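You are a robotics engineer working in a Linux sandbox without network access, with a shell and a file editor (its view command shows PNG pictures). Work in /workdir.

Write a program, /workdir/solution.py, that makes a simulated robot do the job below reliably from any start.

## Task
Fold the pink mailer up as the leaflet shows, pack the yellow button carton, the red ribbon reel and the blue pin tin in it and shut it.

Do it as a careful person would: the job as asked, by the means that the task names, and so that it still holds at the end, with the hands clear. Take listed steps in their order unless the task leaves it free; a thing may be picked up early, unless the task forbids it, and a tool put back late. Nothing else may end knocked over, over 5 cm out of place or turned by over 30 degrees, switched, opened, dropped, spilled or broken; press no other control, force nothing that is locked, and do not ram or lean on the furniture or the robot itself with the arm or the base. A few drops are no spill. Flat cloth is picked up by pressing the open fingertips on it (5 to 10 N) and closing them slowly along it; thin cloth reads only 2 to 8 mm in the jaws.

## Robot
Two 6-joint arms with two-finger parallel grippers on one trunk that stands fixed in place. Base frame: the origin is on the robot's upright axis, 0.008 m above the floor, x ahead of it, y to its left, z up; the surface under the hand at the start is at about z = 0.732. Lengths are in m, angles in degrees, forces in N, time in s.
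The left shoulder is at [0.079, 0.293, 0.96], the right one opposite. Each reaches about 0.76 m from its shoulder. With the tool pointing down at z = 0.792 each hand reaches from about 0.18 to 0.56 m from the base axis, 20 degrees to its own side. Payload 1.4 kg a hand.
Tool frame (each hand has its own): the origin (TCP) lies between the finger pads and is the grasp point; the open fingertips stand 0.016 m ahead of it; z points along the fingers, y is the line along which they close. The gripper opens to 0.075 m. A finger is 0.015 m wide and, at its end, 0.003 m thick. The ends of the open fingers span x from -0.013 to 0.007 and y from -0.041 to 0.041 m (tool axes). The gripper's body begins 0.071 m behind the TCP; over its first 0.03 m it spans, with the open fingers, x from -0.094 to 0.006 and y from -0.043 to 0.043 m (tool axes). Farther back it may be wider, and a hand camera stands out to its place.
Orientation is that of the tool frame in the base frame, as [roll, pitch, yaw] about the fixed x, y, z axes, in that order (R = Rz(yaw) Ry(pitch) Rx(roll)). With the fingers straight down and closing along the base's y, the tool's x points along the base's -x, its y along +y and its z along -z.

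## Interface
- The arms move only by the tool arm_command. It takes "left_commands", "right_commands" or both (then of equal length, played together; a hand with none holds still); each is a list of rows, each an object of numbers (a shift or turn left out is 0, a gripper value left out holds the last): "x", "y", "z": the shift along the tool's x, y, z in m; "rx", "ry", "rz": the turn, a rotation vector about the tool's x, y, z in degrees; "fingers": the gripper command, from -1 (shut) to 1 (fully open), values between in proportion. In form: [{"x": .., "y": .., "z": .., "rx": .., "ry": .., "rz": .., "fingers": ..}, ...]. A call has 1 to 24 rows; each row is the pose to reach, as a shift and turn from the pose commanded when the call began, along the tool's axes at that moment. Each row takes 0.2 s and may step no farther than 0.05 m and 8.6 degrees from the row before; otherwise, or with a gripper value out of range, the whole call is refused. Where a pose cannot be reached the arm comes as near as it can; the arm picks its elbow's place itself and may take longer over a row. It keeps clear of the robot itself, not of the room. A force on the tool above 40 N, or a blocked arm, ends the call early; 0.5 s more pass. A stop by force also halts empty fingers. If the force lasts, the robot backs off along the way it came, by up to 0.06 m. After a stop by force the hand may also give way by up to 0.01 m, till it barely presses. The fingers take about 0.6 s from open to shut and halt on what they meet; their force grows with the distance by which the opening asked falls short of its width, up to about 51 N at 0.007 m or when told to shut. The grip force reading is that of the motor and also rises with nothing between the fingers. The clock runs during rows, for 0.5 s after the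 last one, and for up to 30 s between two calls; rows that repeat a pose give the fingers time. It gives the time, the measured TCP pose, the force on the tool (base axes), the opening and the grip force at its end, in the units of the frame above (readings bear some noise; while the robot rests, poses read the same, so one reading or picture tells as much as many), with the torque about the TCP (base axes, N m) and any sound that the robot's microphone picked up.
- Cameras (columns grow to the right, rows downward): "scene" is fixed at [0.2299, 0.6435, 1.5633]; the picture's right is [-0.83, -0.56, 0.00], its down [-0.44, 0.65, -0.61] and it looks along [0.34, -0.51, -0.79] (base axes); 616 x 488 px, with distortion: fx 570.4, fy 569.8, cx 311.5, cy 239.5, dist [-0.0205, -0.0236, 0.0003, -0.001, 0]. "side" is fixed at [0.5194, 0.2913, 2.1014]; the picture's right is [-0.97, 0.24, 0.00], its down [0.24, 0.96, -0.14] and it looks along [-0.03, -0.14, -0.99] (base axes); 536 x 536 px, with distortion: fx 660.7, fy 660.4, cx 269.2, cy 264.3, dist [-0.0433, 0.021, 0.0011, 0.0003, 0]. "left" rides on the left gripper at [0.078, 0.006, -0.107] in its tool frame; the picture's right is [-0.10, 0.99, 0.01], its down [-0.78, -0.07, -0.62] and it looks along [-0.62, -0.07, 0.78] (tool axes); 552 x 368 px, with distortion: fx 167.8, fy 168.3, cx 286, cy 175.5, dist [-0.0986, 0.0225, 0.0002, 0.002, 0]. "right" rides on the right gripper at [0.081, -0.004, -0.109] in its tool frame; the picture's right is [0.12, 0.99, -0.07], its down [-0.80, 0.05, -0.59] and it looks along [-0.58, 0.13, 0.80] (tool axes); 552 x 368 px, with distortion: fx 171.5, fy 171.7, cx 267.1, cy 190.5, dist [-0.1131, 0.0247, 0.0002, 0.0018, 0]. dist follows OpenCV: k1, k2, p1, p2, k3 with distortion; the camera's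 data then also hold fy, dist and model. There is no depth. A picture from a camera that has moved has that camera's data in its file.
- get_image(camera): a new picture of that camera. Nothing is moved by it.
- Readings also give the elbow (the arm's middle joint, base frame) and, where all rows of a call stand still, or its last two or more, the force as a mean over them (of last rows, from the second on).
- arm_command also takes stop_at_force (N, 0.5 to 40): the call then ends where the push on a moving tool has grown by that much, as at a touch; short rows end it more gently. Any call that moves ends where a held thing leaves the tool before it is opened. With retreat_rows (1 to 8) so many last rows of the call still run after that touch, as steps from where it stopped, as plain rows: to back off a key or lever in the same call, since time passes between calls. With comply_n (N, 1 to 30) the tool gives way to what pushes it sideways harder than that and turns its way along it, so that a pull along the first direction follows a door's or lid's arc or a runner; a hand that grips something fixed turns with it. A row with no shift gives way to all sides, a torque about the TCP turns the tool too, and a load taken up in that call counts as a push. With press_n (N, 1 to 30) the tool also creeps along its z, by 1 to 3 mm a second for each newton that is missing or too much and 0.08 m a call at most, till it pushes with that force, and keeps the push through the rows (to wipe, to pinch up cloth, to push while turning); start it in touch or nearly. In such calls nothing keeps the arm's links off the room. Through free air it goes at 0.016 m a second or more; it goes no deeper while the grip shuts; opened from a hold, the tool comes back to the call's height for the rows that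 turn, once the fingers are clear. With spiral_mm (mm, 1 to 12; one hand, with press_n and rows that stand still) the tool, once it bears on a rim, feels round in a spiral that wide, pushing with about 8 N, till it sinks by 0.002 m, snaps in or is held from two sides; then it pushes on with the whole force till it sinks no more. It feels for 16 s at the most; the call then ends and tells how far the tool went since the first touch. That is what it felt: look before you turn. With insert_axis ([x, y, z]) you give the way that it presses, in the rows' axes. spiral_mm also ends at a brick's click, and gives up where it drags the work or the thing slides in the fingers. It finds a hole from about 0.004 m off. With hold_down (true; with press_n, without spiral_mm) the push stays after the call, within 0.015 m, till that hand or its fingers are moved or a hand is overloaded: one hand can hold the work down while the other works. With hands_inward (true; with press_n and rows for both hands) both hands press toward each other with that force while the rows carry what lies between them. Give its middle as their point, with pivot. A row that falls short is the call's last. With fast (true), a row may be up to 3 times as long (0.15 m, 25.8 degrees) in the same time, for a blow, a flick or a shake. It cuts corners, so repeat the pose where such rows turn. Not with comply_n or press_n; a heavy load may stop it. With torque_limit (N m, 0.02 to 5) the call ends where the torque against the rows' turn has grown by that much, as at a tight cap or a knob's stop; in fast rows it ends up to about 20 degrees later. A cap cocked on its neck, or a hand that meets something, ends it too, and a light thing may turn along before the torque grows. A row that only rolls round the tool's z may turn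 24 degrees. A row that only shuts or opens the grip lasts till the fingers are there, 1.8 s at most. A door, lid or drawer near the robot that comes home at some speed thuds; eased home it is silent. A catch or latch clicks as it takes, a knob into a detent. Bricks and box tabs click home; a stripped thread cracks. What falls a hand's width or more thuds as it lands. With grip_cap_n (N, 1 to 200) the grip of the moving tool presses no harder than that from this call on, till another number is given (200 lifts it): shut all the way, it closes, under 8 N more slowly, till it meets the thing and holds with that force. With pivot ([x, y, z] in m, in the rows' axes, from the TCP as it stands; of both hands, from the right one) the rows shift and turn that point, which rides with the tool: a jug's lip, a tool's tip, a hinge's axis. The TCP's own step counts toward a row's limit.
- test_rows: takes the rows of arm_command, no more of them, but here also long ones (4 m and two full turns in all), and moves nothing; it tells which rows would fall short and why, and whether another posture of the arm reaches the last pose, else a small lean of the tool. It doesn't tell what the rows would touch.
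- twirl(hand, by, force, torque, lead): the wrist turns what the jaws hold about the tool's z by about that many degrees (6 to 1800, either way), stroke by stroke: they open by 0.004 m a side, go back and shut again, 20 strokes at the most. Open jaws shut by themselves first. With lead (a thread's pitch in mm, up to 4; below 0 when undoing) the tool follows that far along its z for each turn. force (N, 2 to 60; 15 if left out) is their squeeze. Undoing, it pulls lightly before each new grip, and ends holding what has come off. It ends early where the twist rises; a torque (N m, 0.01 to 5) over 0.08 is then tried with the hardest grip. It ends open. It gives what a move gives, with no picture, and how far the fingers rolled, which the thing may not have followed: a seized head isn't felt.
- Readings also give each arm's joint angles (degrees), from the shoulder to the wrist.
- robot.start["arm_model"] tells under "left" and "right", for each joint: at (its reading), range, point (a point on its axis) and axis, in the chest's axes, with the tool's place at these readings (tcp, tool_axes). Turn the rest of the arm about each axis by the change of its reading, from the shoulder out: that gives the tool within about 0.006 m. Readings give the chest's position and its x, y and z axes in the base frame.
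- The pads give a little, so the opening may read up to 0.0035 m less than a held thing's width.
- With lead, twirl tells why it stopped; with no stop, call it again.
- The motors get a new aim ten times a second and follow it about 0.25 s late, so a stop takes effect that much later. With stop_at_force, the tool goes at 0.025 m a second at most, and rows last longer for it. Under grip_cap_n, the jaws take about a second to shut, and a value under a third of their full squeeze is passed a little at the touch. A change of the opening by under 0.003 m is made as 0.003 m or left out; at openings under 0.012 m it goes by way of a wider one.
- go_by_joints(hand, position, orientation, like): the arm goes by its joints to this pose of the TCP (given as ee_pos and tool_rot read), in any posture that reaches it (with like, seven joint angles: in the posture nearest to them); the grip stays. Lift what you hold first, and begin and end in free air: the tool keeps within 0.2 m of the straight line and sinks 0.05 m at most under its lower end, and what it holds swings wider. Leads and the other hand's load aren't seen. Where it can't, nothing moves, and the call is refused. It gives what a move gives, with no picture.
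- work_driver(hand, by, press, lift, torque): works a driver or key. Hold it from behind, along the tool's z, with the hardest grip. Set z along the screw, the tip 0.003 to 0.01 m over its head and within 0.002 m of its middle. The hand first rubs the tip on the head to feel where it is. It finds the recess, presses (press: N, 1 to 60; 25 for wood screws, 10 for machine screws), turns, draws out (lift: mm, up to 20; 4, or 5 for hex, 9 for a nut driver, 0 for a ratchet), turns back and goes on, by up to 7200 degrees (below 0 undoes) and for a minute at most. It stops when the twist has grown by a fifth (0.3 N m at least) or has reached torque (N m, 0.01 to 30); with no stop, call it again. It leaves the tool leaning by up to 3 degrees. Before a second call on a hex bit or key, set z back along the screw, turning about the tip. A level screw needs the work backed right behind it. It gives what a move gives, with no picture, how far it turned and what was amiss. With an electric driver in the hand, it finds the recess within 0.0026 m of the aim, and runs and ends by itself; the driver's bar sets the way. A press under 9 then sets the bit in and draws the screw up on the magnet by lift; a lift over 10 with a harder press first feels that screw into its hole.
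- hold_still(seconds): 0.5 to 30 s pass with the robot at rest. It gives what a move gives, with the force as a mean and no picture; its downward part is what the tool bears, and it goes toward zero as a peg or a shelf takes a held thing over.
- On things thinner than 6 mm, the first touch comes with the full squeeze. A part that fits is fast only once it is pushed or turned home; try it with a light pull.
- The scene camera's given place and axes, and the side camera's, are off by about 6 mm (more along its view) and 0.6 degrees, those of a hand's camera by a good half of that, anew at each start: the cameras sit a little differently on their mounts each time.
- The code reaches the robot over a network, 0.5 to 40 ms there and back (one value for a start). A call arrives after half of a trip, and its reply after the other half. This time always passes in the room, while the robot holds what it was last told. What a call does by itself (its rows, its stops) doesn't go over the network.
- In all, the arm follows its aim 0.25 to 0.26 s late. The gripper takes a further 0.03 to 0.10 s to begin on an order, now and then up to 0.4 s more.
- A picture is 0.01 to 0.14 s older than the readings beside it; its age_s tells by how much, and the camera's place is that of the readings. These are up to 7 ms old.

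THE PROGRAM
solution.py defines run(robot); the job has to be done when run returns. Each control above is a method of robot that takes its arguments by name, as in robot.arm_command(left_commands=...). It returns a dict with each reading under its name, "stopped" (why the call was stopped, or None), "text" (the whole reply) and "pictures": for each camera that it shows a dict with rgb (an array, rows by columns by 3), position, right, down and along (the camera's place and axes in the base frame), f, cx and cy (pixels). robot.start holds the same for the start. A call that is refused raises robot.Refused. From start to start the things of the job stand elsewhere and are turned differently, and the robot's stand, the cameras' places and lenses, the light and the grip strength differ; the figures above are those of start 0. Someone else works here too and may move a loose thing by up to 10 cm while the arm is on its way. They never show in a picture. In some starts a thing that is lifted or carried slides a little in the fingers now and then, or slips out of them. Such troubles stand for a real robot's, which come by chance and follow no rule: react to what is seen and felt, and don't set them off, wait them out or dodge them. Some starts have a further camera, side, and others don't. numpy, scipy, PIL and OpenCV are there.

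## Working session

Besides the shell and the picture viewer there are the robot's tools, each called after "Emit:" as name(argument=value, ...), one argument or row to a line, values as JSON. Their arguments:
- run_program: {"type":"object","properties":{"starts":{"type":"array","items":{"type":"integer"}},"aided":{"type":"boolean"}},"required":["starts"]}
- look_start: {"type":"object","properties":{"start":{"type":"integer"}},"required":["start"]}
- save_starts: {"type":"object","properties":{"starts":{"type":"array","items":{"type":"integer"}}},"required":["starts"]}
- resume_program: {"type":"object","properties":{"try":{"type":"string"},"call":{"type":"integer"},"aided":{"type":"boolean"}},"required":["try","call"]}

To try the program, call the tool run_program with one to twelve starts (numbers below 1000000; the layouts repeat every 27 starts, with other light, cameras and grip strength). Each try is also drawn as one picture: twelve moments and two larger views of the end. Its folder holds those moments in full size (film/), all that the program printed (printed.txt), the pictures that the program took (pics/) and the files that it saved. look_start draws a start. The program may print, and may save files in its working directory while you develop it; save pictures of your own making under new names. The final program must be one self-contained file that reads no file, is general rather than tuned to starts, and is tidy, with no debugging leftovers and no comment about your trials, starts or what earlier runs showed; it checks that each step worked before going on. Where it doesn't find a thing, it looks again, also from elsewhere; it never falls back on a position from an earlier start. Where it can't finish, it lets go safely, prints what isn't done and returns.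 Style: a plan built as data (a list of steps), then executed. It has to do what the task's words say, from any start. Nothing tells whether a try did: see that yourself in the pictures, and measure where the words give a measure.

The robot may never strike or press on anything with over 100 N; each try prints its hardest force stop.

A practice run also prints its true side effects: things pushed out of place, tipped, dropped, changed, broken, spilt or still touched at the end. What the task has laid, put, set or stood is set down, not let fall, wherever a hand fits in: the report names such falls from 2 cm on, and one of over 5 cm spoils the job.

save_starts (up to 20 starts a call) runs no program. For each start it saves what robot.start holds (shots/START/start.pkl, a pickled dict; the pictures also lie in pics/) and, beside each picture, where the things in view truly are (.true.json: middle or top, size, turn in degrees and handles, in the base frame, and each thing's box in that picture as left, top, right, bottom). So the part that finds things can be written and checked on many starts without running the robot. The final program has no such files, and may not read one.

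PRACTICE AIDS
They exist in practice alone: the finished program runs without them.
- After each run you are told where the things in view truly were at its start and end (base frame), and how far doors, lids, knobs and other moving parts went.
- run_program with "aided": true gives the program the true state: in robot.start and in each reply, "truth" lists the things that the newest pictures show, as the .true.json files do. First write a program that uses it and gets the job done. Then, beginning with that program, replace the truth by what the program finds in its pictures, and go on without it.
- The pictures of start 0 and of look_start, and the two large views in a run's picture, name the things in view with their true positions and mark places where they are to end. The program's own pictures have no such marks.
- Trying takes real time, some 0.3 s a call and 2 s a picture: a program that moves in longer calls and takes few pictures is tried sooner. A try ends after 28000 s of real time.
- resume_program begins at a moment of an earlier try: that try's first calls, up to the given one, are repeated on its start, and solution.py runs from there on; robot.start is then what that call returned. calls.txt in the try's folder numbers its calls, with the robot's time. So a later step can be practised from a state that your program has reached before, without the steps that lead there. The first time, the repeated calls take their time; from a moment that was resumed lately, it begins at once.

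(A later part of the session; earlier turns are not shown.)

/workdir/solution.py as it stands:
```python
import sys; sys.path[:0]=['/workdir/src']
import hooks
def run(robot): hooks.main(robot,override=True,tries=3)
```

```bash
cd /workdir && cat src/g_survey.py src/h_walls.py
```

```text
from f_job import *


# ---------------------------------------------------------------- getting to know the place

FIRST_GUESS = Mailer(np.array([400., 130., 740.]), 0)

# Poses like those of the work, from which a hand's camera sights the blank: u, v, w, yaw, pitch, lean.
SIGHTS = [(0, 130, 190, 0, 0, 0), (-10, 90, 110, 0, 25, 0), (0, 140, 95, 0, 20, 38),
          (-50, 120, 100, 55, 10, 30), (60, 110, 100, 60, -5, 30), (20, 80, 130, 70, 25, 50),
          (90, 40, 150, 0, 25, 40), (30, 20, 100, 0, 0, 35), (-30, 20, 130, -90, -15, 25),
          (-50, 40, 100, -90, 0, 8), (60, 90, 100, -90, 5, 0), (50, 100, 110, -70, 45, 0),
          (40, 60, 170, -90, 50, 50), (0, 0, 120, -90, 10, 55), (-60, 30, 95, -90, 20, 35),
          (-20, 150, 130, -45, 10, 10)]
FAR_SIGHTS = {'left': [],
              'right': [(150, 260, 120, -30, 35, 0), (60, 330, 100, 50, 20, 0), (0, 300, 130, 0, 10, 0)]}


def find_blank(job):
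    """Finds the flat blank. From here on it is the measure of the room, and of the colours."""
    views = [job.view(name, (4, 10) if name in HANDS else (.6, 8)) for name in job.poses]
    guess = scan_place(FIRST_GUESS, views, 180, 66)
    mailer, quality, _ = fit(guess, views, np.r_[30, 30, 10, np.zeros(16)], (40, 30, 20, 12, 8, 4, 2))
    if quality < .5:
        job.frame = FIRST_GUESS
        raise Trouble('the blank is not in sight')
    job.mailer = job.frame = mailer
    points = mailer.place(BLANK.panel_at(BLANK.inside), BLANK.inside)
    for name, view in zip(job.poses, views):
        colour, plain = view.colours(points)
        if plain.sum() > 15:
            job.casts[name] = .7 * (np.median(colour[plain], axis=0) - (.25, .08, 0)) * (1, 1, 0)


def sight(job, name, slack):
    """A view with its camera's pose taken from the blank, and how firm that is; None if in doubt."""
    view = job.view(name, slack)
    _, quality, firm = fit(job.mailer, [view], np.zeros(19), (40, 28, 18, 10, 6, 4, 2, 2))
    return view, firm if quality > .6 else None


def calibrate(job):
    """Learns where the hands and all cameras truly are, and where the table is free."""
    find_blank(job)
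    blank, views = job.mailer, []
    job.frame = Mailer(np.clip(blank.origin, (370, 60, 0), (410, 120, np.inf)), 0)
    for hand in reversed(job.hands.values()):
        hand.swing(PARK.but((0, 50, 60)))
    for side, hand in job.hands.items():
        sights, poses = [], SIGHTS + FAR_SIGHTS[side]
        for pose in poses:
            hand.swing(Way(pose[:3], leaning(*pose[3:]), 75))
            view, firm = sight(job, side, (4, 20))
            if firm is not None:
                doubt = np.linalg.inv(firm + .01 * np.eye(6)) + np.diag(np.repeat([.18, .7], 3) ** 2)
                weights = np.linalg.cholesky(np.linalg.inv(doubt)).T
                sights.append((hand.readings, hand.running, view.axes, view.eye, weights))
                views.append(view)
                hand.calibrate(sights)
        if len(sights) < .7 * len(poses) or hand.calibrate(sights) > 2:
            raise Trouble(f'what the {side} camera saw does not agree')
        hand.swing(PARK.but((0, 50, 60)))
    for name in job.poses.keys() - HANDS:
        view, firm = sight(job, name, (.8, 12))
        job.poses[name] = view.axes, view.eye
        if firm is None:
            del job.poses[name]
    job.table, job.frame = Table(blank, views), blank
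    job.check(4)


class Table:
    """A map of the table: where it is free, and where things stand on it."""
    CELL, CORNER, SIZE = 6, np.array([100, -450]), (130, 190)

    def __init__(self, blank, views):
        cells = np.indices(self.SIZE).reshape(2, -1).T * self.CELL + self.CORNER
        points = np.c_[cells, np.full(len(cells), blank.origin[2])]
        under = BLANK.panel_at((points - blank.origin) @ rot(Z, blank.yaw)) < 255
        free = 0
        for view in views:
            colour, plain = view.colours(points)
            beside = plain & self.grown(under, 4).ravel() & ~under
            if beside.any():
                bare = norm((colour - np.median(colour[beside], axis=0))[:, :2], axis=1) < .15
                free = free + plain * (bare - .3)
        free = self.grown(under, 1) | (free.reshape(self.SIZE) > .5)
        _, parts = cv2.connectedComponents(np.uint8(~self.grown(~free, 1)))
        self.free = self.grown(parts == self.at(parts, blank.origin), 1)
        hull = cv2.convexHull(cv2.findNonZero(np.uint8(self.free)))
        self.top = cv2.fillConvexPoly(np.zeros(self.SIZE, np.uint8), hull, 1) > 0
        self.taken = ~self.free & (np.cumsum(self.top, axis=0) > 2)

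    def grown(self, cells, count):
        return cv2.dilate(np.uint8(cells).reshape(self.SIZE), np.ones((3, 3)), iterations=count) > 0

    def at(self, cells, points):
        index = np.clip((points[..., :2] - self.CORNER) / self.CELL + .5, 0, np.subtract(self.SIZE, 1))
        return cells[tuple(np.moveaxis(index.astype(int), -1, 0))]

    def best_spot(self, mailer, margin):
        """Where the mailer should be slid to: handy for both arms, on the table, clear of all else."""
        shape = replace(mailer, origin=0 * Z, yaw=0).balls()[:, :3]
        base, near = shape[(abs(shape) < (125, 95, 3)).all(1)], self.grown(self.taken, margin // self.CELL)

        def cost(spot):
            x, y, yaw = spot
            origin = np.array([x, y, mailer.origin[2]])
            halfway = shape @ rot(Z, (yaw + mailer.yaw) / 2).T + (origin + mailer.origin) / 2
            return (((x - 375) / 12) ** 2 + ((y - 100) / 25) ** 2 + ((yaw - 5) / 3) ** 2
                    + 3 * self.at(near, shape @ rot(Z, yaw).T + origin).sum()
                    + 2 * self.at(self.taken, halfway).sum()
                    + (~self.at(self.top, base @ rot(Z, yaw).T + origin + 10 * X)).sum())

        x, y, yaw = min(product(range(350, 471, 10), range(0, 271, 10), range(-20, 31, 5)), key=cost)
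        return replace(mailer, origin=np.array([x, y, mailer.origin[2]]), yaw=yaw)


def reaching(hand, place):
    """Shut fingertips at a place in the mailer's frame, leaning as that distance asks."""
    tip = hand.job.frame.origin + hand.frame @ place
    x, y, _ = tip - hand.pivots[0]
    pitch = interp(np.hypot(x, y), (380, 670), (10, 44))
    return hand.from_room(tip, rot(Z, np.degrees(np.arctan2(y, x))) @ leaning(0, pitch, 0))


def slide_blank(job):
    """Slides the blank to the best spot with a fingertip on each side flap."""
    blank, spot, hands = job.mailer, job.table.best_spot(job.mailer, 12), job.hands.values()

    def apart(a, b):
        return norm(a.origin - b.origin) + 2.4 * abs(a.yaw - b.yaw)

    def both(height, push=0):
        job.play({hand: hand.track([reaching(hand, (0, 135, height)).but(force=-push * Z)]) for hand in hands})

    if apart(blank, spot) < 25:
        return
    for hand in hands:
        hand.swing(reaching(hand, (0, 135, 35)))
    job.check()
    both(0)
    both(0, 7)
    ways = {hand: [] for hand in hands}
    for share in np.linspace(0, 1, int(apart(blank, spot) / 20) + 2):
        job.frame = Mailer(blank.origin + share * (spot.origin - blank.origin),
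                           blank.yaw + share * (spot.yaw - blank.yaw))
        for hand in hands:
            ways[hand].append(hand.in_room(reaching(hand, (0, 135, 0))))
    for hand in hands:
        path = [hand.from_room(*pose) for pose in ways[hand]]
        ways[hand] = [b.but(force=2.8 * unit(b.place - a.place) - 7 * Z) for a, b in zip(path, path[1:])]
    job.play({hand: hand.track(ways[hand], speed=35) for hand in hands})
    both(0)
    both(40)
    job.mailer = spot
    job.look()
    if apart(job.mailer, spot) > 25:
        return 'the blank did not slide all the way'
from g_survey import *


# ---------------------------------------------------------------- holding the mailer

ON_BASE = Way((30, 15, 1), leaning(0, 0, 35))
ON_FLAP = Way((0, 128, 1), leaning(0, 10, 38))
LOW_CLAMP = Way((-59, 40, 6), leaning(-90, 0, 28))
HIGH_CLAMP = Way((-59, 35, 24), leaning(-90, 0, 44))


def hold(hand, way):
    """Holds the mailer down with the fingertips, or by its front wall; with None, lets go of it."""
    if hand.holding is way:
        return
    if hand.holding:
        hand.let_go()
        hand.job.look()
    if way in (ON_BASE, ON_FLAP):
        hand.swing(way.back(70))
        hand.job.check()
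        hand.go(way.back(15), speed=120)
        hand.press(way, 20)
    elif way:
        around = way.but((-6, 0, 0), gap=50)
        hand.swing(around.back(95))
        hand.job.check()
        hand.go(around, speed=80)
        hand.go(way.but(gap=12), way, grip=25)
        if not 1 < hand.width < 8:
            raise Trouble('the front wall is not between the fingers')
        hand.press(way, 12)
        hand.job.expect({'front': 90})
    if way:
        hand.holding = way
        hand.job.look()


# ---------------------------------------------------------------- front wall, back wall and ears

SETTING_TIME = 5    # a crease takes its set while it is held overfolded


def prise(hand, wall):
    """Lifts a flat wall: one finger stands inside its crease, the other hooks its far edge up."""
    if wall == 'front':
        crease, out, axes, width, top, wide = np.array([-59, 50, 0]), -X, leaning(-90, 0, 8), 62.3, 40, 75
    else:
        crease, out, axes, width, top, wide = np.array([59, 100, 0]), X, leaning(-90, 0, -5), 61, 50, 70
    hinge, pinch = cross(out, Z), width - 8

    def at(height, tilt, gap=wide, push=0, twist=0):
        return one_finger(crease - 6 * out + height * Z, rot(hinge, tilt) @ axes, gap, out, -push * Z, twist * hinge)

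    hand.swing(at(45, -2))
    hand.job.check()
    hand.go(at(20, -2))
    hand.creep(at(0, -2))
    hand.running = 0 * hand.running
    hand.go(*(at(0, -2, wide, 24 * share, -.3 * share) for share in (.2, .55, 1)), keep=True)
    hand.go(at(0, -2, width + 4, 24, -.3).but(gap=pinch), keep=True, grip=17)
    hand.go(*(at(1 + tilt / 25, tilt, width + 4 - tilt / 15, 24 - tilt / 8, .3).but(gap=pinch)
              for tilt in np.arange(9.5, top, 9.5)), keep=True, speed=200, spin=50)
    if hand.width > width - 6:
        hand.job.wait(2)
    hand.go(at(2, .55 * top, width, 10).but(gap=pinch), at(2, .55 * top, wide, 3), at(25, .55 * top), at(60, 0),
            speed=60)
    hand.job.expect({wall: 0})
    hand.job.look({wall: range(0, 40, 2)})


def fold_front(hand):
    """Gets a finger under the front wall's lifted edge and sweeps the wall well past upright."""
    def at(u, w, gap=50, force=0 * Z):
        return one_finger(np.array([u, 25, w]), leaning(-90, 20, 30), gap, X, force)

    def on_wall(radius, angle, inward=0, push=0, deep=0):
        u, _, w = -59 * X + rot(Y, angle) @ (-radius, 0, -1) + deep * np.array([.34, 0, -.94])
        return at(u, w, 40, rot(Y, angle) @ (inward, 0, push))

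    hand.swing(at(-130, 50))
    hand.go(at(-130, 20), at(-128, 4))
    hand.follow([on_wall(62, angle, 2, 2.5, 13) for angle in range(22, 71, 12)]
                + [on_wall(48, angle, 0, 4) for angle in range(85, 131, 15)])
    hand.follow([on_wall(48, 142, 0, 5)], within=2.5)
    hand.job.wait(SETTING_TIME)
    hand.go(*(on_wall(48, angle) for angle in (130, 110, 90)), at(-75, 46), at(-80, 90), speed=70)
    hand.park()
    hand.job.expect({'front': 82})
    hand.job.look({'front': range(0, 110, 5)})


def behind_lid(angle, radius, v=58, push=0, above=0):
    """A fingertip behind the back wall or the lid, while these stand at the given angle."""
    place = 59 * X + rot(Y, -angle) @ (radius, v, above + interp(angle, (20, 90), (-25, -3)))
    return Way(place, leaning(0, interp(angle, (20, 100), (25, 0)), 42), 0, push * rot(Y, -angle) @ Z)


def fold_back(hand):
    """Raises the back wall by the lid, and overfolds it from near its crease."""
    now = max(hand.job.mailer.folds['back'], 12)
    hand.swing(behind_lid(now, 196, 110, above=70))
    hand.go(behind_lid(now, 196, 100, above=15), behind_lid(now, 196, 85), behind_lid(now, 196),
            *(behind_lid(angle, 206 - angle / 3, push=1.2) for angle in range(30, 91, 10) if angle > now),
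            speed=80)
    hand.go(behind_lid(102, 165, 58, 1.5), behind_lid(115, 120, 58, 2), behind_lid(122, 80, 50, 3), speed=60)
    hand.follow([behind_lid(128, 52, 30, 4), behind_lid(141, 50, 30, 5)], within=2.5)
    hand.job.wait(SETTING_TIME)
    hand.go(behind_lid(128, 55, 30), behind_lid(118, 90, 50), behind_lid(108, 150), behind_lid(95, 175),
            behind_lid(76, 175), behind_lid(70, 190, 190), speed=80)
    hand.park()
    hand.job.expect({'back': 81, 'lid': 0})
    hand.job.look({'back': range(10, 100, 2)})


def fold_ear(hand, wall):
    """Sweeps an ear inward round its upright crease."""
    rear = 1 if wall == 'back' else -1

    def at(angle, push=0):
        swung = rot(Z, rear * angle)
        place = (61 * rear, 90, interp(angle, (0, 90), (14, 18))) + swung @ (3.5 * rear, 42, 0)
        pitch = interp(angle, (0, 70, 150), (-8, 4, 22) if wall == 'back' else (12, 4, -6))
        return Way(place, leaning(interp(angle, (0, 120), (55, 70)), pitch, 30), 0, -push * rear * swung @ X)

    beside = at(0).but(20 * rear * X)
    hand.swing(Way((0, 175, 60), leaning(55, 10, 30)))
    hand.go(beside.but((-30 * rear, 36, 25)), beside.but((0, 30, 5)), beside, speed=90)
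    hand.follow([at(angle, 1.1) for angle in range(0, 101, 20)], limit=9)
    hand.follow([at(angle, 1) for angle in (120, 138, 150)], limit=9, within=3)
    hand.job.wait(SETTING_TIME)
    hand.go(*(at(angle) for angle in (135, 115, 95, 80)), at(80).but((-5, 60, 40)), speed=70)
    hand.park()
    hand.job.expect({f'{hand.side} {wall} ear': 88})
    hand.job.look({wall: range(60, 93, 3)}, {f'{hand.side} {wall} ear': range(0, 111, 6)})


# ---------------------------------------------------------------- the side walls

def straighten_back(hand):
    """The ears have pushed the back wall outward; a push on the lid sets it upright again."""
    now = hand.job.mailer.folds['back'] - 5
    hand.swing(behind_lid(now, 195, 170))
    hand.go(behind_lid(now, 195), behind_lid(85, 195, push=.5), behind_lid(98, 195, push=.5),
            behind_lid(98, 195, push=.5), behind_lid(74, 195), behind_lid(74, 195, 170), speed=90)
    hand.park()
    hand.job.look({'back': range(60, 97, 2)})


def under_flap(outer, bend, push=0):
    """A finger behind the inner wall, with the outer wall raised and the inner one bent so far."""
    def toward(angle):
        return rot(X, angle) @ Y

    inner = outer + bend
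    ridge = (-12, 93.3, 0) + 63.1 * toward(outer) + 6.6 * toward(outer + bend / 2)
    axes = leaning(0, 24, interp(inner, (60, 130, 200, 250), (40, 25, 15, 0)))
    at_edge = ridge + 60 * toward(inner) + 22 * axes[:, 2] * (0, 1, 1) - 9 * toward(140)
    on_face = ridge + 40 * toward(inner) - interp(inner, (150, 220), (4.5, 1.5)) * toward(inner + 90)
    place = np.maximum(at_edge + ramp(inner, 50, 80) * (on_face - at_edge), (-99, 0, 3))
    gap = interp(inner, (110, 170), (0, 72)) if inner < 190 else 95 - place[1] + interp(inner, (190, 230), (14, 0))
    return one_finger(place, axes, gap, Y, push * toward(inner + 90))


def roll_side(hand):
    """Raises a side wall, rolls its inner half over the ears and pinches the two halves together."""
    job, (outer, top, inner) = hand.job, (f'{hand.side} {part}' for part in ('outer', 'top', 'inner'))
    tilt, low = rot(X, -8), under_flap(10, 8)
    hand.swing(low.but((0, 30, 50)))
    hand.other.go(Way(100 * Y + tilt @ (LOW_CLAMP.place - 100 * Y), tilt @ LOW_CLAMP.axes), speed=30, spin=10)
    hand.go(low.but((0, 28, 8)), low)
    hand.other.go(LOW_CLAMP, speed=30, spin=10)
    hand.other.press(LOW_CLAMP, 12)
    stages = [(16, 16), (24, 24), (35, 30), (50, 34), (65, 36), (80, 40), (90, 48), (90, 65), (90, 80),
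              (90, 95), (90, 110), (90, 125), (90, 140), (90, 152)]
    hand.follow([under_flap(*stage, 1.5) for stage in stages], grip=45)

    def pinch(lean=0, twist=0, push=0, gap=0):
        return Way((-9, 89.4 - .27 * lean, 32), leaning(0, 24, lean), gap, -push * Z, twist * X)

    hand.go(pinch(), pinch(), pinch(), grip=35)
    for lean, twist in (0, .6), (-2, 1), (-4, 1.2), (-7, 1.4), (-10, 1.5):
        hand.go(pinch(lean, twist, 12))
    hand.go(pinch(-5, .7, 8), pinch(0, 0, 4), pinch())
    hand.go(pinch(gap=30), pinch(gap=30).but(60 * Z), speed=80)
    hand.park()
    job.expect({outer: 90, top: 90, inner: 90})
    job.look({outer: (0, 25, 50, 90), top: (0, 45, 90), inner: (0, 30, 60, 90)})


def lock_side(hand):
    """Presses on a side wall's ridge till its tabs click into the base."""
    ridge = Way((-12, 87, 67), leaning(0, 22, 0), 3)
    hand.swing(ridge.but(18 * Z))
    hand.creep(ridge)
    for push in (10, 16, 22):
        hand.go(ridge.but(-2 * Z, force=-push * Z), keep=True)
    hand.go(ridge.but(force=-15 * Z), ridge, ridge.but(40 * Z))
    hand.park()
    hand.job.look()
```

```bash
cd /workdir && cat src/z_plan.py src/hooks.py; cat logs.sh last.sh
```

```text
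from h_walls import *


# ---------------------------------------------------------------- the plan

@dataclass
class Step:
    """what: in words. hold: how the other hand holds the mailer. goal: fold -> its least angle."""
    what: str
    action: callable
    side: str = None
    details: tuple = ()
    hold: Way = None
    goal: dict = field(default_factory=dict)
    tries: int = 4


def side_steps(side):
    folded = {f'{side} outer': 80, f'{side} inner': 70}
    return [Step(f'roll the {side} wall over', roll_side, side, hold=LOW_CLAMP, goal=folded),
            Step(f'lock the {side} wall', lock_side, side, hold=LOW_CLAMP, goal=folded)]


PLAN = [
    Step('find the mailer', calibrate),
    Step('slide the blank within reach', slide_blank, tries=5),
    Step('lift the back wall off the table', prise, 'left', ('back',), goal={'back': 10}, tries=14),
    Step('lift the front wall off the table', prise, 'left', ('front',), goal={'front': 10}, tries=14),
    Step('fold the front wall up', fold_front, 'right', hold=ON_BASE, goal={'front': 70}),
    Step('fold the back wall up', fold_back, 'left', hold=ON_FLAP, goal={'back': 70}),
    *(Step(f'fold the {side} {wall} ear in', fold_ear, side, (wall,), ON_FLAP, {f'{side} {wall} ear': 72})
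      for side in HANDS for wall in ('back', 'front')),
    Step('set the back wall upright', straighten_back, 'left', hold=LOW_CLAMP, goal={'back': 78}),
    *side_steps('left'),
    *side_steps('right'),
]


def attempt(job, step):
    if step.side:
        hand = job.hands[step.side]
        hold(hand, None)
        hold(hand.other, step.hold)
        if not step.hold:
            hand.other.park()
    amiss = step.action(hand if step.side else job, *step.details)
    for name, least in step.goal.items():
        if job.mailer.folds[name] < least:
            return f'the {name} crease stands at {job.mailer.folds[name]:.0f} degrees'
    return amiss


def clear_hands(job):
    for hand in sorted(job.hands.values(), key=lambda hand: hand.holding is not None):
        hand.let_go()


def carry_out(job, step):
    """Tries a step till it is seen to have worked. Gives what was amiss last, or None."""
    for _ in range(step.tries):
        try:
            amiss = attempt(job, step)
        except Trouble as trouble:
            amiss = str(trouble)
            clear_hands(job)
        if not amiss:
            return None
        print(f'{step.what}: {amiss}')
    return amiss


def run(robot):
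    job = Job(robot)
    for number, step in enumerate(PLAN):
        if carry_out(job, step):
            clear_hands(job)
            print('Not done:', '; '.join(left.what for left in PLAN[number:]))
            return
    print('The mailer is folded, packed and shut.')
"""development only: logging against the truth, saving, resuming"""
import pickle,glob,time,traceback,sys,copy
import z_plan as Zp
from z_plan import *
import f_job, e_hand
np.set_printoptions(precision=1,suppress=True,linewidth=220)
NAME={'front wall':'front','back wall':'back','tuck flap':'tuck'}
for w in HANDS: NAME.update({f'{w} outer wall':f'{w} outer',f'{w} wall top':f'{w} top',f'{w} inner wall':f'{w} inner',f'{w} lid wing':f'{w} wing'})
def short(k): p=k.split(); return k if len(p)==1 else p[0][0].upper()+(p[1][0]+p[2] if len(p)==3 else p[1])
f0=lambda v,n=0:','.join(f'{x:.{n}f}' for x in v)
class Spy:
    def __init__(s,robot):
        s.r=robot; s.start=robot.start; s.Refused=getattr(robot,'Refused',KeyError); s.n=s.k=0; s.T={}; s.ang={}; s.told={}; s.off=None; s.note(robot.start)
    def note(s,o):
        if 'clock' in o: s.last=o
        for t in o.get('truth',[]):
            n=t['name'].replace('pink mailer ',''); s.T[n]=t
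            if 'now' in t: s.ang[NAME.get(n,n)]=t['now']
    def __getattr__(s,k):
        if k.startswith('__'): raise AttributeError(k)
        def f(**kw):
            o=getattr(s.r,k)(**kw); s.n+=1; s.note(o)
            for p in o.get('pictures',{}).values(): p['n']=s.k; s.k+=1
            extra={k:v for k,v in o.items() if k not in s.start and 'allow a turn' not in k and 'mean force' not in k and k not in('stops so far','truth','taken')}
            if extra: log('EXTRA',extra)
            return o
        return f
SPY=None; JOB=None; OVERRIDE=False; SAVE=True
def log(*a): print(f"#{SPY.n} {SPY.last['clock']:.0f}s",*a,file=open('log.txt','a'))
def true_mailer():
    t=SPY.T['pink mailer']; m=Mailer(np.array(t['centre'])*1000,t['yaw']+90).folded(SPY.ang)
    if SPY.off: m=replace(m,origin=to_own(m.origin),yaw=m.yaw+SPY.off[1].yaw-SPY.off[0].yaw)
    return m
def to_own(p): a,b=SPY.off; return b.origin+rot(Z,b.yaw-a.yaw)@(p-a.origin)
def changes():
    new={k:v for k,v in SPY.ang.items() if abs(v-SPY.told.get(k,0))>2.5}; SPY.told.update(new); return ' '.join(f'{short(k)}={v:.0f}' for k,v in sorted(new.items()))
_look,_play,_fit,_attempt=Job.look,Job.play,f_job.fit,Zp.attempt
Q=[0]
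def fit_(*a): r=_fit(*a); Q[0]=r[1]; return r
f_job.fit=fit_
def slim(v): return dict(picture={k:x for k,x in v.picture.items() if k!='rgb'},pose=v.pose,slack=v.slack,rods=v.rods,cast=v.cast)
def look(job,*scans,**kw):
    before=job.mailer; views=_look(job,*scans,**kw); m=job.mailer; t=None
    if SPY.T:
        if not SPY.off: SPY.off=(true_mailer(),before)
        t=true_mailer(); bad={k:t.folds[k] for k in m.folds if abs(m.folds[k]-t.folds[k])>6}; d=np.r_[(m.origin-t.origin)[:2],m.yaw-t.yaw]
        if bad or abs(d).max()>1.9 or Q[0]<.65: log(f'  look q{Q[0]:.2f}',f0(d,1),*[f'{short(k)} {m.folds[k]:.0f}/{v:.0f}' for k,v in bad.items()])
        if OVERRIDE and bad: job.mailer=job.frame=m.folded(bad)
    if SAVE: pickle.dump(dict(n=SPY.n,views=[slim(v) for v in views],before=before,after=m,true=t,scans=scans,loose=set(job.loose),T=SPY.T,off=SPY.off),open('looks.pkl','ab'))
    return views
def play(job,tracks,grip=None):
    try: _play(job,tracks,grip)
    finally:
        out=[]
        for h in tracks:
            tip,_,pv,sp=h.true(h.angles); give=np.hstack([cross(sp,tip-pv),50*sp])/1000/STIFFNESS[:,None]; eff=np.linalg.lstsq(give,h.load+h.goal-h.angles,rcond=.02)[0][:3]@h.frame
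            out.append(f"{h.side[0]} {f0((tip-job.frame.origin)@h.frame)} e{f0((tip-h.true(h.goal)[0])@h.frame)} f{f0(eff)} g{h.width:.0f}")
        fr=[f for f in traceback.extract_stack() if '/src/' in f.filename and f.filename.split('/')[-1][0] in 'ghij' and 'hooks' not in f.filename]
        c=''
        if SPY.off: t=true_mailer(); c='c'+f0(np.r_[(t.origin-job.frame.origin)@rot(Z,job.frame.yaw),t.yaw-job.frame.yaw])
        print(f"#{SPY.n}",f'{fr[-1].name}:{fr[-1].lineno}' if fr else '-',*out,c,changes(),file=open('moves.txt','a'))
def attempt(job,step):
    a0=dict(SPY.ang); r='?'
    try: r=_attempt(job,step); return r
    except Exception as e: r=repr(e)[:150]+str([f'{f.name}:{f.lineno}' for f in traceback.extract_tb(e.__traceback__) if 'hooks' not in f.filename][1:4]); raise
    finally:
        m=job.mailer
        log(f'[{PLAN.index(step) if step in PLAN else ""}]',step.action.__name__,step.side or '',*[d for d in step.details if isinstance(d,str)],'FAIL '+r if r else 'ok',f0(np.r_[m.origin[:2],m.yaw]) if m else '',*[f'{short(k)}={v:.0f}' for k,v in SPY.ang.items() if abs(v-a0.get(k,0))>2.5])
Job.look,Job.play,Zp.attempt=look,play,attempt
def save(job,i):
    r,job.robot=job.robot,None; pickle.dump(dict(job=job,i=i,clock=SPY.last['clock'],spy={k:getattr(SPY,k) for k in('n','T','ang','told','off')},holding={s:[k for k,v in vars(Zp).items() if v is h.holding][0] if h.holding else None for s,h in job.hands.items()}),open('states.pkl','ab')); job.robot=r
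def pickles(f):
    f=open(f,'rb')
    while True:
        try: yield pickle.load(f)
        except EOFError: return
def begin(robot,run=None):
    global SPY,JOB
    SPY=Spy(robot)
    if robot.start['clock']<1: JOB=Job(SPY); return JOB,0
    q=np.array(robot.start['left_joint angles'])[JOINTS]
    d=min((d for f in glob.glob(f'/workdir/runs/{run}*/states.pkl') for d in pickles(f)),key=lambda d:abs(d['clock']-robot.start['clock'])+10*abs(d['job'].hands['left'].readings-q).sum())
    JOB=d['job']; JOB.robot=SPY; SPY.__dict__.update(d['spy']); SPY.note(robot.start); log('resumed',d['i'],d['clock'],f0(JOB.hands['left'].readings-q,1))
    for s,k in d['holding'].items(): JOB.hands[s].holding=k and vars(Zp)[k]
    return JOB,d['i']
def main(robot,run=None,until=99,override=False,tries=None,plan=None):
    global OVERRIDE; OVERRIDE=override
    job,i=begin(robot,run); t=time.time()
    try:
        for i,step in list(enumerate(PLAN))[i:until] if plan is None else enumerate(plan,i):
            if tries: step.tries=min(step.tries,tries if step.tries<6 else 8)
            if Zp.carry_out(job,step): log('GAVE UP'); break
            save(job,i+1)
    except Exception: log('CRASH',traceback.format_exc()[-700:])
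    log('end real %.0f cpu %.0f'%(time.time()-t,time.process_time())); return job
#!/bin/bash
# logs.sh N [grep pattern]: logs of the last N runs
cd /workdir; for d in $(ls -d runs/[0-9]* | sort | tail -${1:-1}); do echo "== $d"; grep -E "${2:-.}" $d/log.txt | cut -c1-${3:-170}; done; date +%H:%M
#!/bin/bash
ls -d /workdir/runs/* | sort -V | tail -1
```

```bash
cd /workdir && cat dev/ops.py; echo ------; cat runs/088_start7/solution.py
```

```text
from ex import *
I=np.interp
OTHER={'left':'right','right':'left'}
def side(h): return (lambda w:w) if h=='left' else mir
def sc(d): return np.sin(np.radians(d)),np.cos(np.radians(d))
def hand(yaw,pitch,lean): return rot(Y,-pitch)@ori(yaw,0,-lean)
def go(g,h,ways,speed=50,spin=35,**k): return g.move(speed,spin,**k,**{h:side(h)(ways)})
def back_off(w,d): return w.but(-d*w.R[:,2],force=(0,0,0),torque=(0,0,0))
PARK=Way((0,190,130),hand(0,20,20))
def hold(g,h,w):
    g.fix(); M=side(h); g.swing(**{h:M(back_off(w,100))}); go(g,h,back_off(w,15),120); g.press(h,M(w),20); g.fix()
def leave(g,h):
    w=g.arm[h].way; g.move(120,**{h:[back_off(w,0),back_off(w,100)]}); park(g,h)
def park(g,h): g.swing(**{h:side(h)(PARK)})
def drag(g,x,y,yaw=0):
    def D(w,f=0): L=Way((0,125,w),hand(0,10,15),0,(0,0,-f)); return dict(left=L,right=mir(L))
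    g.fix(); g.swing(**D(30)); g.move(**D(0)); g.move(**D(0,3)); g.origin[:2]=x,y; g.axes=rot(Z,yaw)
    for k in range(3):
        g.move(30,10,**D(0,3)); g.truth('drag'); l,r=(g.arm[h].tip()[0] for h in g.arm)
        g.origin[:2]+=[x,y]-(l+r)[:2]/2; g.axes=rot(Z,yaw-np.degrees(np.arctan2((r-l)[0],(l-r)[1])))@g.axes
    g.fix(); g.move(**D(0,3)); g.move(**D(0)); g.move(**D(40)); g.truth('up'); g.fix()
def prise(g,h,hinge,out,R0,width,top=42,wide=75,inset=6,force=24,grip=16):
    """pivot finger inside the hinge, the other outside the free edge"""
    ax=np.cross(out,Z); hinge=np.array(hinge,float); a=g.arm[h]; g.fix()
    P=lambda w,t,gap=wide,f=0,m=0:rear(hinge-inset*out+w*Z,rot(ax,t)@R0,gap,out,-f*Z,m*ax)
    g.swing(**{h:P(45,-2)}); g.move(**{h:P(20,-2)}); g.creep(h,P(0,-2)); a.push*=0
    g.move(keep=True,**{h:[P(0,-2,wide,force*k,-.3*k) for k in(.2,.55,1)]})
    g.move(keep=True,grip=grip,**{h:P(0,-2,width+4,force,-.3).but(gap=width-8)})
    g.move(200,50,keep=True,**{h:[P(1+t/25,t,width+4-t/15,force-t/8,.3).but(gap=width-8) for t in np.arange(9.5,top,9.5)]}); g.truth('prise')
    if a.width>width-6: g.wait(2)
    g.move(60,35,**{h:[P(2,top*.55,width,force*.4).but(gap=width-8),P(2,top*.55,wide,3),P(25,top*.55),P(50,0)]}); g.truth('rel')
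def sweep(g,h,ways,tag='',**k):
    ok=g.follow(h,side(h)(ways),**k); g.truth(f'{tag} {"" if ok else "JAM"}{g.arm[h].effort.round()}'); return ok
def front_wall(g):
    P=lambda u,w,gap=50,f=(0,0,0):rear((u,25,w),hand(-90,20,30),gap,X,f)
    def A(r,th,fr=0,fn=0,deep=0):
        N=rot(Y,th); p=-59*X+N@(-r,0,-1)+deep*np.array([.34,0,-.94]); return P(p[0],p[2],40,N@(fr,0,fn))
    hold(g,'left',Way((30,15,1),hand(0,0,35))); g.swing(right=mir(P(-130,50))); go(g,'right',[P(-130,20),P(-128,4)])
    sweep(g,'right',[A(62,t,2,2.5,13) for t in(22,34,46,58,70)],70) and sweep(g,'right',[A(48,t,0,4) for t in(85,100,115,130)],130) and sweep(g,'right',[A(48,142,0,5)],142,tol=2.5)
    g.wait(5); go(g,'right',[A(48,t) for t in(130,110,90)]+[P(-75,46),P(-80,90)],70); g.truth('rel'); park(g,'right'); leave(g,'left')
SIDE_HOLD=Way((0,128,1),hand(0,10,38))
def back_wall(g):
    W=lambda th,r,v=58,f=0,n=0:Way(on('back',dict(back=th),(59+r,v,n+I(th,(20,90),(-25,-3)))),hand(0,I(th,(20,100),(25,0)),42),0,f*rot(Y,-th)@Z)
    hold(g,'right',SIDE_HOLD); g.swing(left=W(20,196,110,0,70))
    go(g,'left',[W(20,196,100,0,15),W(20,196,85),W(20,196)]+[W(t,206-t/3,58,1.2) for t in range(30,91,10)],80)
    go(g,'left',[W(102,165,58,1.5),W(115,120,58,2),W(122,80,50,3)],60)
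    sweep(g,'left',[W(128,52,30,4),W(141,50,30,5)],141,tol=2.5); g.wait(5)
    go(g,'left',[W(128,55,30),W(118,90,50),W(108,150),W(95,175),W(76,175),W(70,190,190)],80); g.look('rel'); park(g,'left')
def ear_way(s,e,f=0):
    """left ear of the front (s=-1) or back (s=1) wall"""
    sn,cs=sc(e); d=np.array([-s*sn,cs,0]); n=np.array([-s*cs,-sn,0])
    pitch=I(e,(0,70,150),(-8,4,22) if s>0 else (12,4,-6))
    return Way(np.array([61*s,90,I(e,(0,90),(14,18))])+42*d-3.5*n,hand(I(e,(0,120),(55,70)),pitch,30),0,f*n)
def ear(g,h,s,top=150):
    g.fix(); w=ear_way(s,0).but((s*20,0,0)); g.swing(**{h:side(h)(Way((0,175,60),hand(55,10,30)))})
    go(g,h,[w.but((-s*30,36,25)),w.but((0,30,5)),w],90)
    sweep(g,h,[ear_way(s,e,1.2) for e in(0,20,40)],'ear40',limit=8) and sweep(g,h,[ear_way(s,e,1) for e in(60,80,100)],100,limit=8) and sweep(g,h,[ear_way(s,e,1) for e in(120,138,top)],top,limit=8,tol=3)
    g.wait(5)
    go(g,h,[ear_way(s,e) for e in(135,115,95,80)]+[ear_way(s,80).but((-5,60,40))],70); g.look('rel')
def flap_way(alpha,bend,f=0):
    D=lambda a:np.array([0,*sc(a)[::-1]]); phi=alpha+bend
    C=np.array([-12,93.3,0])+63.1*D(alpha)+6.6*D(alpha+bend/2); R=hand(0,24,I(phi,(60,130,200,250),(40,25,15,0)))
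    edge=C+60*D(phi)+22*R[:,2]*(0,1,1)-9*D(180-40); face=C+40*D(phi)-I(phi,(150,220),(4.5,1.5))*D(phi+90); k=I(phi,(50,80),(0,1)); p=edge+k*(face-edge); p[2]=max(p[2],3)
    return rear(p,R,I(phi,(110,170),(0,72)) if phi<190 else 95-p[1]+I(phi,(190,230),(14,0)),Y,f*D(phi+90))
CLAMP=Way((-59,40,6),hand(-90,0,28))
def clamp(g,h,CLAMP=CLAMP):
    g.C=CLAMP; g.fix(); w=CLAMP.but((-6,0,0),gap=50); g.swing(**{h:side(h)(back_off(w,95))}); go(g,h,w,80); go(g,h,[CLAMP.but(gap=12),CLAMP],grip=25); g.truth('clamp')
def tilt(g,h,deg,about=100):
    T=rot(X,-deg); go(g,h,Way(about*Y+T@(CLAMP.p-about*Y),T@CLAMP.R),30,10); g.truth('tilt')
def seat(g,h): go(g,h,g.C,30,10); g.press(h,side(h)(g.C),12); g.truth('seat'); g.fix()
def lid_way(th,r,v=58,f=0,n=0): return Way(on('back',dict(back=th),(59+r,v,n+I(th,(20,90),(-25,-3)))),hand(0,I(th,(20,100),(25,0)),42),0,f*rot(Y,-th)@Z)
def nudge(g,h):
    g.swing(**{h:side(h)(lid_way(66,195,170))}); go(g,h,[lid_way(66,195),lid_way(80,195,f=.5),lid_way(98,195,f=.5)],90); g.truth('nudge')
    go(g,h,[lid_way(74,195),lid_way(74,195,170)],90); g.look('rel'); park(g,h)
def flap(g,h):
    o=OTHER[h]; tilt(g,o,8); w=flap_way(10,8); g.swing(**{h:side(h)(w.but((0,30,50)))})
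    go(g,h,[w.but((0,28,8)),w]); g.truth('under'); seat(g,o)
    for ab in(((16,16),(24,24),(35,30),(50,34),(65,36),(80,40),(90,48)),((90,65),(90,80),(90,95),(90,110),(90,125),(90,140),(90,152))):
        if not sweep(g,h,[flap_way(*x,1.5) for x in ab],ab[-1],grip=45): return False
    W=lambda lean=0,m=0,f=0,gap=0:Way((-9,89.4-lean*.27,32),hand(0,24,lean),gap,(0,0,-f),m*X)
    T=lambda t:g.truth(f'{t} {g.last[h+"_gripper_force"]} {g.arm[h].width:.1f} {turn(g.axes.T@g.arm[h].tip()[1]@hand(0,20,0).T).round(1)}')
    go(g,h,[W()]*3,grip=35); T('pinch')
    for l,m in((0,.6),(-2,1),(-4,1.2),(-7,1.4),(-10,1.5)): go(g,h,W(l,m,12)); T('roll')
    go(g,h,[W(-5,.7,8),W(0,0,4),W()]); T('back'); go(g,h,[W(gap=30),W(gap=30).but(60*Z)],80); g.truth('rel')
    if g.ang['outer'+h[0].upper()]<80 and 'truth' in g.robot.start: return False
    t=side(h)(Way((-12,87,67),hand(0,22,0),3)); g.move(**{h:t.but(18*Z)}); g.creep(h,t); g.truth('top')
    for f in(10,16,22): g.move(keep=True,**{h:t.but(-2*Z,force=-f*Z)}); g.truth(f)
    g.move(**{h:[t.but(force=-15*Z),t,t.but(40*Z)]}); g.look('rel'); park(g,h); return True
def unclamp(g,h): w=g.C.but((-4,0,0),gap=40); go(g,h,[g.C,w,back_off(w,95)],80); park(g,h)
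def tuck_way(l,t,gap=0,out=0,m=0,n=0):
    return back_off(Way(on('tuck',dict(back=89,lid=l,tuck=t),(260,56,-n)),hand(-90,l+t,56),gap,torque=-m*Y),out)
def tuck(g,h,top=106,back=-26):
    l0=g.ang['lid']; g.fix(); g.swing(**{h:side(h)(tuck_way(l0,0,40,75))}); go(g,h,tuck_way(l0,0,40),80); go(g,h,[tuck_way(l0,0,12),tuck_way(l0,0)],grip=35); g.truth('tuck')
    for ks in((.2,.4,.6),(.8,1)): go(g,h,[tuck_way(back*k,top*k,m=.2) for k in ks],spin=45); g.truth('rolled')
    g.wait(12)
    go(g,h,[tuck_way(*k) for k in((-14,86),(-3,68))]+[tuck_way(-3,68,24),tuck_way(-3,68,24,75)],80,50); g.look('rel')
def wing_way(e,f=0):
    sn,cs=sc(e); d=np.array([-sn,cs,0]); n=np.array([-cs,-sn,0])
    return Way(np.array([I(e,(0,12,40,90,150),(61,51,51,60,67)),82,112])+36*d-3.5*n,hand(I(e,(0,120),(55,70)),I(e,(0,70,150),(-15,10,35)),52),0,f*n)
def wing(g,h,top=154):
    w=wing_way(0).but((20,0,0)); g.swing(**{h:side(h)(w.but((0,45,20)))}); go(g,h,w,90)
    sweep(g,h,[wing_way(0)]+[wing_way(e,3) for e in(12,26,40)],'wing40') and sweep(g,h,[wing_way(e,2.5) for e in(55,70,85,100)],100) and sweep(g,h,[wing_way(e,2.5) for e in(115,130,142,top)],top,tol=4)
    g.wait(5)
    go(g,h,[wing_way(e) for e in(135,115,95,80)]+[wing_way(80).but((0,60,10))],70); g.look('rel'); park(g,h)
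def along(a): return np.array([-sc(a)[0],0,sc(a)[1]])
HINGE=np.array([59,5,63.2])
def straddle(l,t,n1=0,n2=0,gap=None,r=40):
    pitch=max(-8,l-32); p=HINGE+114.6*along(l)+r*along(l+t)-1.5*along(l+t+90); n=along(l+90)
    return rear(p,hand(-90,pitch,45),gap or ((p-HINGE)@n+1.5)/(along(pitch+90)@n),X,n1*along(l+t+90)+n2*n)
def lid_press(l,pitch,gap,f,s=84): return rear(HINGE+s*along(l)-1.5*along(l+90),hand(-90,pitch,45),gap,-X,f*along(l+90))
STOP=Way((64,8,35),rot(Z,-12)@hand(0,-3,58))
POST=Way((-14,30,150),hand(-90,15,34))
def close(g,h):
    A,B=straddle,lid_press; o=OTHER[h]; l0,t0=g.ang['lid'],g.ang['tuck']; g.fix(); t=118
    g.swing(**{o:side(o)(POST.but((-40,90,20)))}); go(g,o,[POST.but((-30,0,0)),POST],90); g.truth('post')
    g.swing(**{h:side(h)(A(l0,t0,gap=65).but((0,90,35)))}); go(g,h,[A(l0,t0,gap=65).but(30*Z),A(l0,t0,gap=65).but(8*Z)],80)
    for l,k,f in((4,t0+4,1),(7,75,2.5),(6,86,3.5),(6,96,4)): sweep(g,h,[A(l,k,f,gap=65)],(l,k),grip=25)
    if g.ang['tuck']<85 and 'truth' in g.robot.start: return
    go(g,o,[POST.but((-30,0,0)),POST.but((-30,130,0))],120); g.truth('free')
    g.swing(**{o:side(o)(STOP.but((25,150,60)))}); go(g,o,[STOP.but((25,60,10)),STOP.but((14,0,0)),STOP.but((5,0,0))],90); g.truth('stop')
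    for l,k,f in((8,104,0),(14,112,2),(24,t,3),(34,t,3),(44,t,3),(54,t,3),(62,t-2,3),(69,t-4,3)): sweep(g,h,[A(l,k,4.5,f)],(l,k))
    g.snap('in',('scene',o))
    go(g,h,[B(72,35,56,3),B(77,20,72,3)]); g.truth('open'); go(g,h,[B(84,15,72,4),B(91,15,72,8)]); g.truth('down'); g.wait(4)
    go(g,h,[B(90,15,72,0),B(90,15,72,0).but(60*Z)]); g.truth('rel'); park(g,h); g.look('end'); g.snap('end',('scene',h))
def shift(g,h,x,y,yaw):
    g.origin[:2]=x,y; g.axes=rot(Z,yaw); go(g,h,g.C.but(Z),40,15); g.truth('shift')
HIGH=Way((-59,35,24),hand(-90,0,44))
------
import sys; sys.path[:0]=['/workdir/dev']
from ops import *
def run(robot):
    g=resume(robot,'084'); g.look()
    if g.ang['tuck']<50 or g.ang['wingR']<80: return
    h='right'; A,B=straddle,lid_press; o=OTHER[h]; l0,t0=g.ang['lid'],g.ang['tuck']; g.fix(); t=118
    g.swing(**{o:side(o)(POST.but((-40,90,20)))}); go(g,o,[POST.but((-30,0,0)),POST],90); g.truth('post')
    g.swing(**{h:side(h)(A(l0,t0,gap=65).but((0,90,35)))}); go(g,h,[A(l0,t0,gap=65).but(30*Z),A(l0,t0,gap=65).but(8*Z)],80)
    for l,k,f in((4,t0+4,1),(7,75,2.5),(6,86,3.5),(6,96,4)): sweep(g,h,[A(l,k,f,gap=65)],(l,k),grip=25)
    go(g,o,[POST.but((-30,0,0)),POST.but((-30,130,0))],120); g.truth('free')
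    for l,k,f in((6,110,0),(6,125,1),(6,140,2),(6,155,3)): go(g,h,[A(l,k,3,f)]); g.truth(k)
    P=Way(HINGE+75*along(5)+4*along(95),hand(-90,2,45)); go(g,h,[P.but(gap=13),P]); g.truth('flat'); g.wait(5)
    go(g,h,[P.but((-8,0,0),gap=50),P.but((-15,0,20),gap=70),P.but((-15,0,60),gap=70)]); g.look('rel')
    FRONT=Way((-66,8,30),rot(Z,15)@hand(-90,12,58))
    g.swing(**{o:side(o)(FRONT.but((-20,130,70)))}); go(g,o,[FRONT.but((-15,50,10)),FRONT],90); g.truth('stop'); g.origin=g.origin-.006*g.axes[:,0]
    go(g,h,[A(0,90,gap=66).but(30*Z),A(0,98,gap=56)])
    for l,k in((10,104),(20,108),(30,112),(40,114),(50,114),(60,114),(70,112)): sweep(g,h,[A(l,k,1,2.5)],l)
    g.snap('in',('scene',o))
    go(g,h,[B(73,22,50,3),B(75,8,58,3),B(78,5,72,3)],keep=True); g.truth('open'); go(g,h,[B(84,3,72,4,90)]); g.truth(84)
    go(g,h,[B(91,3,72,6,95)]); g.truth('down'); go(g,h,[B(91,3,72,12,95)]); g.truth('down'); g.wait(6)
    go(g,h,[B(90,3,72,0,95),B(80,3,72,0,95)]); g.truth('80'); go(g,h,[B(60,3,72,0,95)]); g.truth('60'); go(g,h,[B(40,3,72,0,95)]); g.truth('40'); g.wait(5); g.look('end')
```

```bash
cd /workdir && ./logs.sh 5 '\[|GAVE|CRASH|end' 150
```

```text
== runs/091_start0
#38 40s [0] calibrate  FAIL Trouble('what the left camera saw does not agree')['calibrate:61'] 381,193,-12
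#126 135s [0] calibrate  ok 382,194,-12
#141 149s [1] slide_blank  ok 399,186,0
#158 166s [2] prise left back FAIL the back crease stands at 2 degrees 399,186,0 back=3
#174 178s [2] prise left back FAIL the back crease stands at 3 degrees 396,184,1
#191 194s [2] prise left back ok 385,182,1 back=20
#208 210s [3] prise left front ok 385,183,1 front=19
#255 253s [4] fold_front right ok 385,181,1 front=83
#292 299s [5] fold_back left ok 385,181,1 back=83 Lbear=-15
#310 323s [6] fold_ear left back ok 385,181,1 back=73 Lbear=85
#331 349s [7] fold_ear left front ok 385,181,1 front=74 Lfear=86
#370 384s [8] fold_ear right back ok 385,181,1 Rbear=84
#392 411s [9] fold_ear right front ok 385,181,1 Rfear=86
#419 438s [10] straighten_back left ok 388,179,2 front=90 back=84
#459 478s [11] roll_side left FAIL the left outer crease stands at 51 degrees 391,176,1 Louter=51 Ltop=50 Linner=57
#484 505s [11] roll_side left FAIL Trouble('the left hand is caught on something')['roll_side:176', 'follow:170'] 391,176,1 Louter=34 Lbear=76 Ltop=84
#524 548s [11] roll_side left FAIL Trouble('the left hand is caught on something')['roll_side:176', 'follow:170'] 393,177,2 front=89 Louter=29 Lbear=7
#528 556s GAVE UP
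#528 556s end real 970 cpu 30
== runs/091_start12
#84 90s [0] calibrate  ok 370,44,16
#99 104s [1] slide_blank  ok 389,40,10
#116 119s [2] prise left back FAIL the back crease stands at -0 degrees 386,41,11
#132 132s [2] prise left back FAIL the back crease stands at -0 degrees 386,41,11
#148 145s [2] prise left back FAIL the back crease stands at -0 degrees 386,42,11
#164 158s [2] prise left back FAIL the back crease stands at 0 degrees 386,42,11
#180 171s [2] prise left back FAIL the back crease stands at 1 degrees 386,42,11
#196 184s [2] prise left back FAIL the back crease stands at 3 degrees 383,42,12 back=4
#213 199s [2] prise left back FAIL the back crease stands at 3 degrees 383,42,12
#229 212s [2] prise left back FAIL the back crease stands at 7 degrees 381,42,12 back=8
#229 212s GAVE UP
#229 212s end real 317 cpu 19
== runs/091_start20
#84 91s [0] calibrate  ok 407,131,-41
#99 108s [1] slide_blank  FAIL the blank did not slide all the way 398,164,-9
#114 119s [1] slide_blank  ok 391,162,1
#132 138s [2] prise left back ok 375,161,1 back=18
#149 153s [3] prise left front FAIL the front crease stands at -0 degrees 375,161,1
#166 168s [3] prise left front FAIL the front crease stands at 6 degrees 375,161,1 front=6
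#183 184s [3] prise left front ok 375,161,1 front=22
#226 225s [4] fold_front right ok 375,160,1 front=80
#263 270s [5] fold_back left ok 375,160,1 back=82
#283 295s [6] fold_ear left back ok 375,160,1 back=72 Lbear=85
#301 320s [7] fold_ear left front ok 375,160,1 front=72 Lfear=85
#340 356s [8] fold_ear right back ok 375,161,1 Rbear=84
#359 381s [9] fold_ear right front ok 375,161,1 Rfear=86 back=71
#386 409s [10] straighten_back left ok 376,159,1 front=90 back=82
#419 446s [11] roll_side left ok 377,156,1 back=88 Lfear=90 Louter=90 Ltop=79 Linner=100 Lbear=90
#431 459s [12] lock_side left ok 377,156,1
#492 518s [13] roll_side right FAIL the right outer crease stands at 51 degrees 382,156,1 Router=52 Rtop=56 Rinner=57
#518 545s [13] roll_side right FAIL Trouble('the right hand is caught on something')['roll_side:176', 'follow:170'] 382,156,1 Router=39 Rtop=91 Rinner
#559 589s [13] roll_side right FAIL Trouble('the right hand is caught on something')['roll_side:176', 'follow:170'] 384,159,1 Router=33 Rtop=82 Rinner
#563 598s GAVE UP
#563 598s end real 1120 cpu 29
== runs/091_start24
#84 93s [0] calibrate  ok 473,162,-1
#99 107s [1] slide_blank  ok 448,145,3
#116 123s [2] prise left back FAIL the back crease stands at -0 degrees 449,145,3
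#132 136s [2] prise left back FAIL the back crease stands at 0 degrees 449,144,3
#148 150s [2] prise left back FAIL the back crease stands at 0 degrees 449,144,3
#164 162s [2] prise left back FAIL the back crease stands at -0 degrees 449,144,3
#180 176s [2] prise left back FAIL the back crease stands at -0 degrees 447,142,4
#196 189s [2] prise left back FAIL the back crease stands at 1 degrees 447,141,4
#212 202s [2] prise left back FAIL the back crease stands at 2 degrees 447,141,4
#228 215s [2] prise left back FAIL the back crease stands at 1 degrees 445,137,6
#228 215s GAVE UP
#228 215s end real 325 cpu 19
== runs/091_start7
#84 89s [0] calibrate  ok 346,95,11
#99 102s [1] slide_blank  ok 361,100,10
#116 117s [2] prise left back FAIL the back crease stands at 2 degrees 361,99,10 back=3
#133 132s [2] prise left back FAIL the back crease stands at 2 degrees 360,99,11
#149 145s [2] prise left back FAIL the back crease stands at 3 degrees 359,98,11
#165 158s [2] prise left back FAIL the back crease stands at 3 degrees 359,98,11
#181 170s [2] prise left back FAIL the back crease stands at 7 degrees 354,94,13 back=7
#197 183s [2] prise left back FAIL the back crease stands at 5 degrees 353,93,13
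#213 196s [2] prise left back FAIL the back crease stands at 5 degrees 352,92,12
#230 210s [2] prise left back ok 347,90,12 back=21
#239 219s [3] prise left front FAIL Trouble('left hand out of reach, approached as far as the arm can')['prise:60', 'go:124', 'play:45'] 347,91,12
#240 220s CRASH ~~~~~~~^^^^^
#240 220s end real 338 cpu 19
16:18
```

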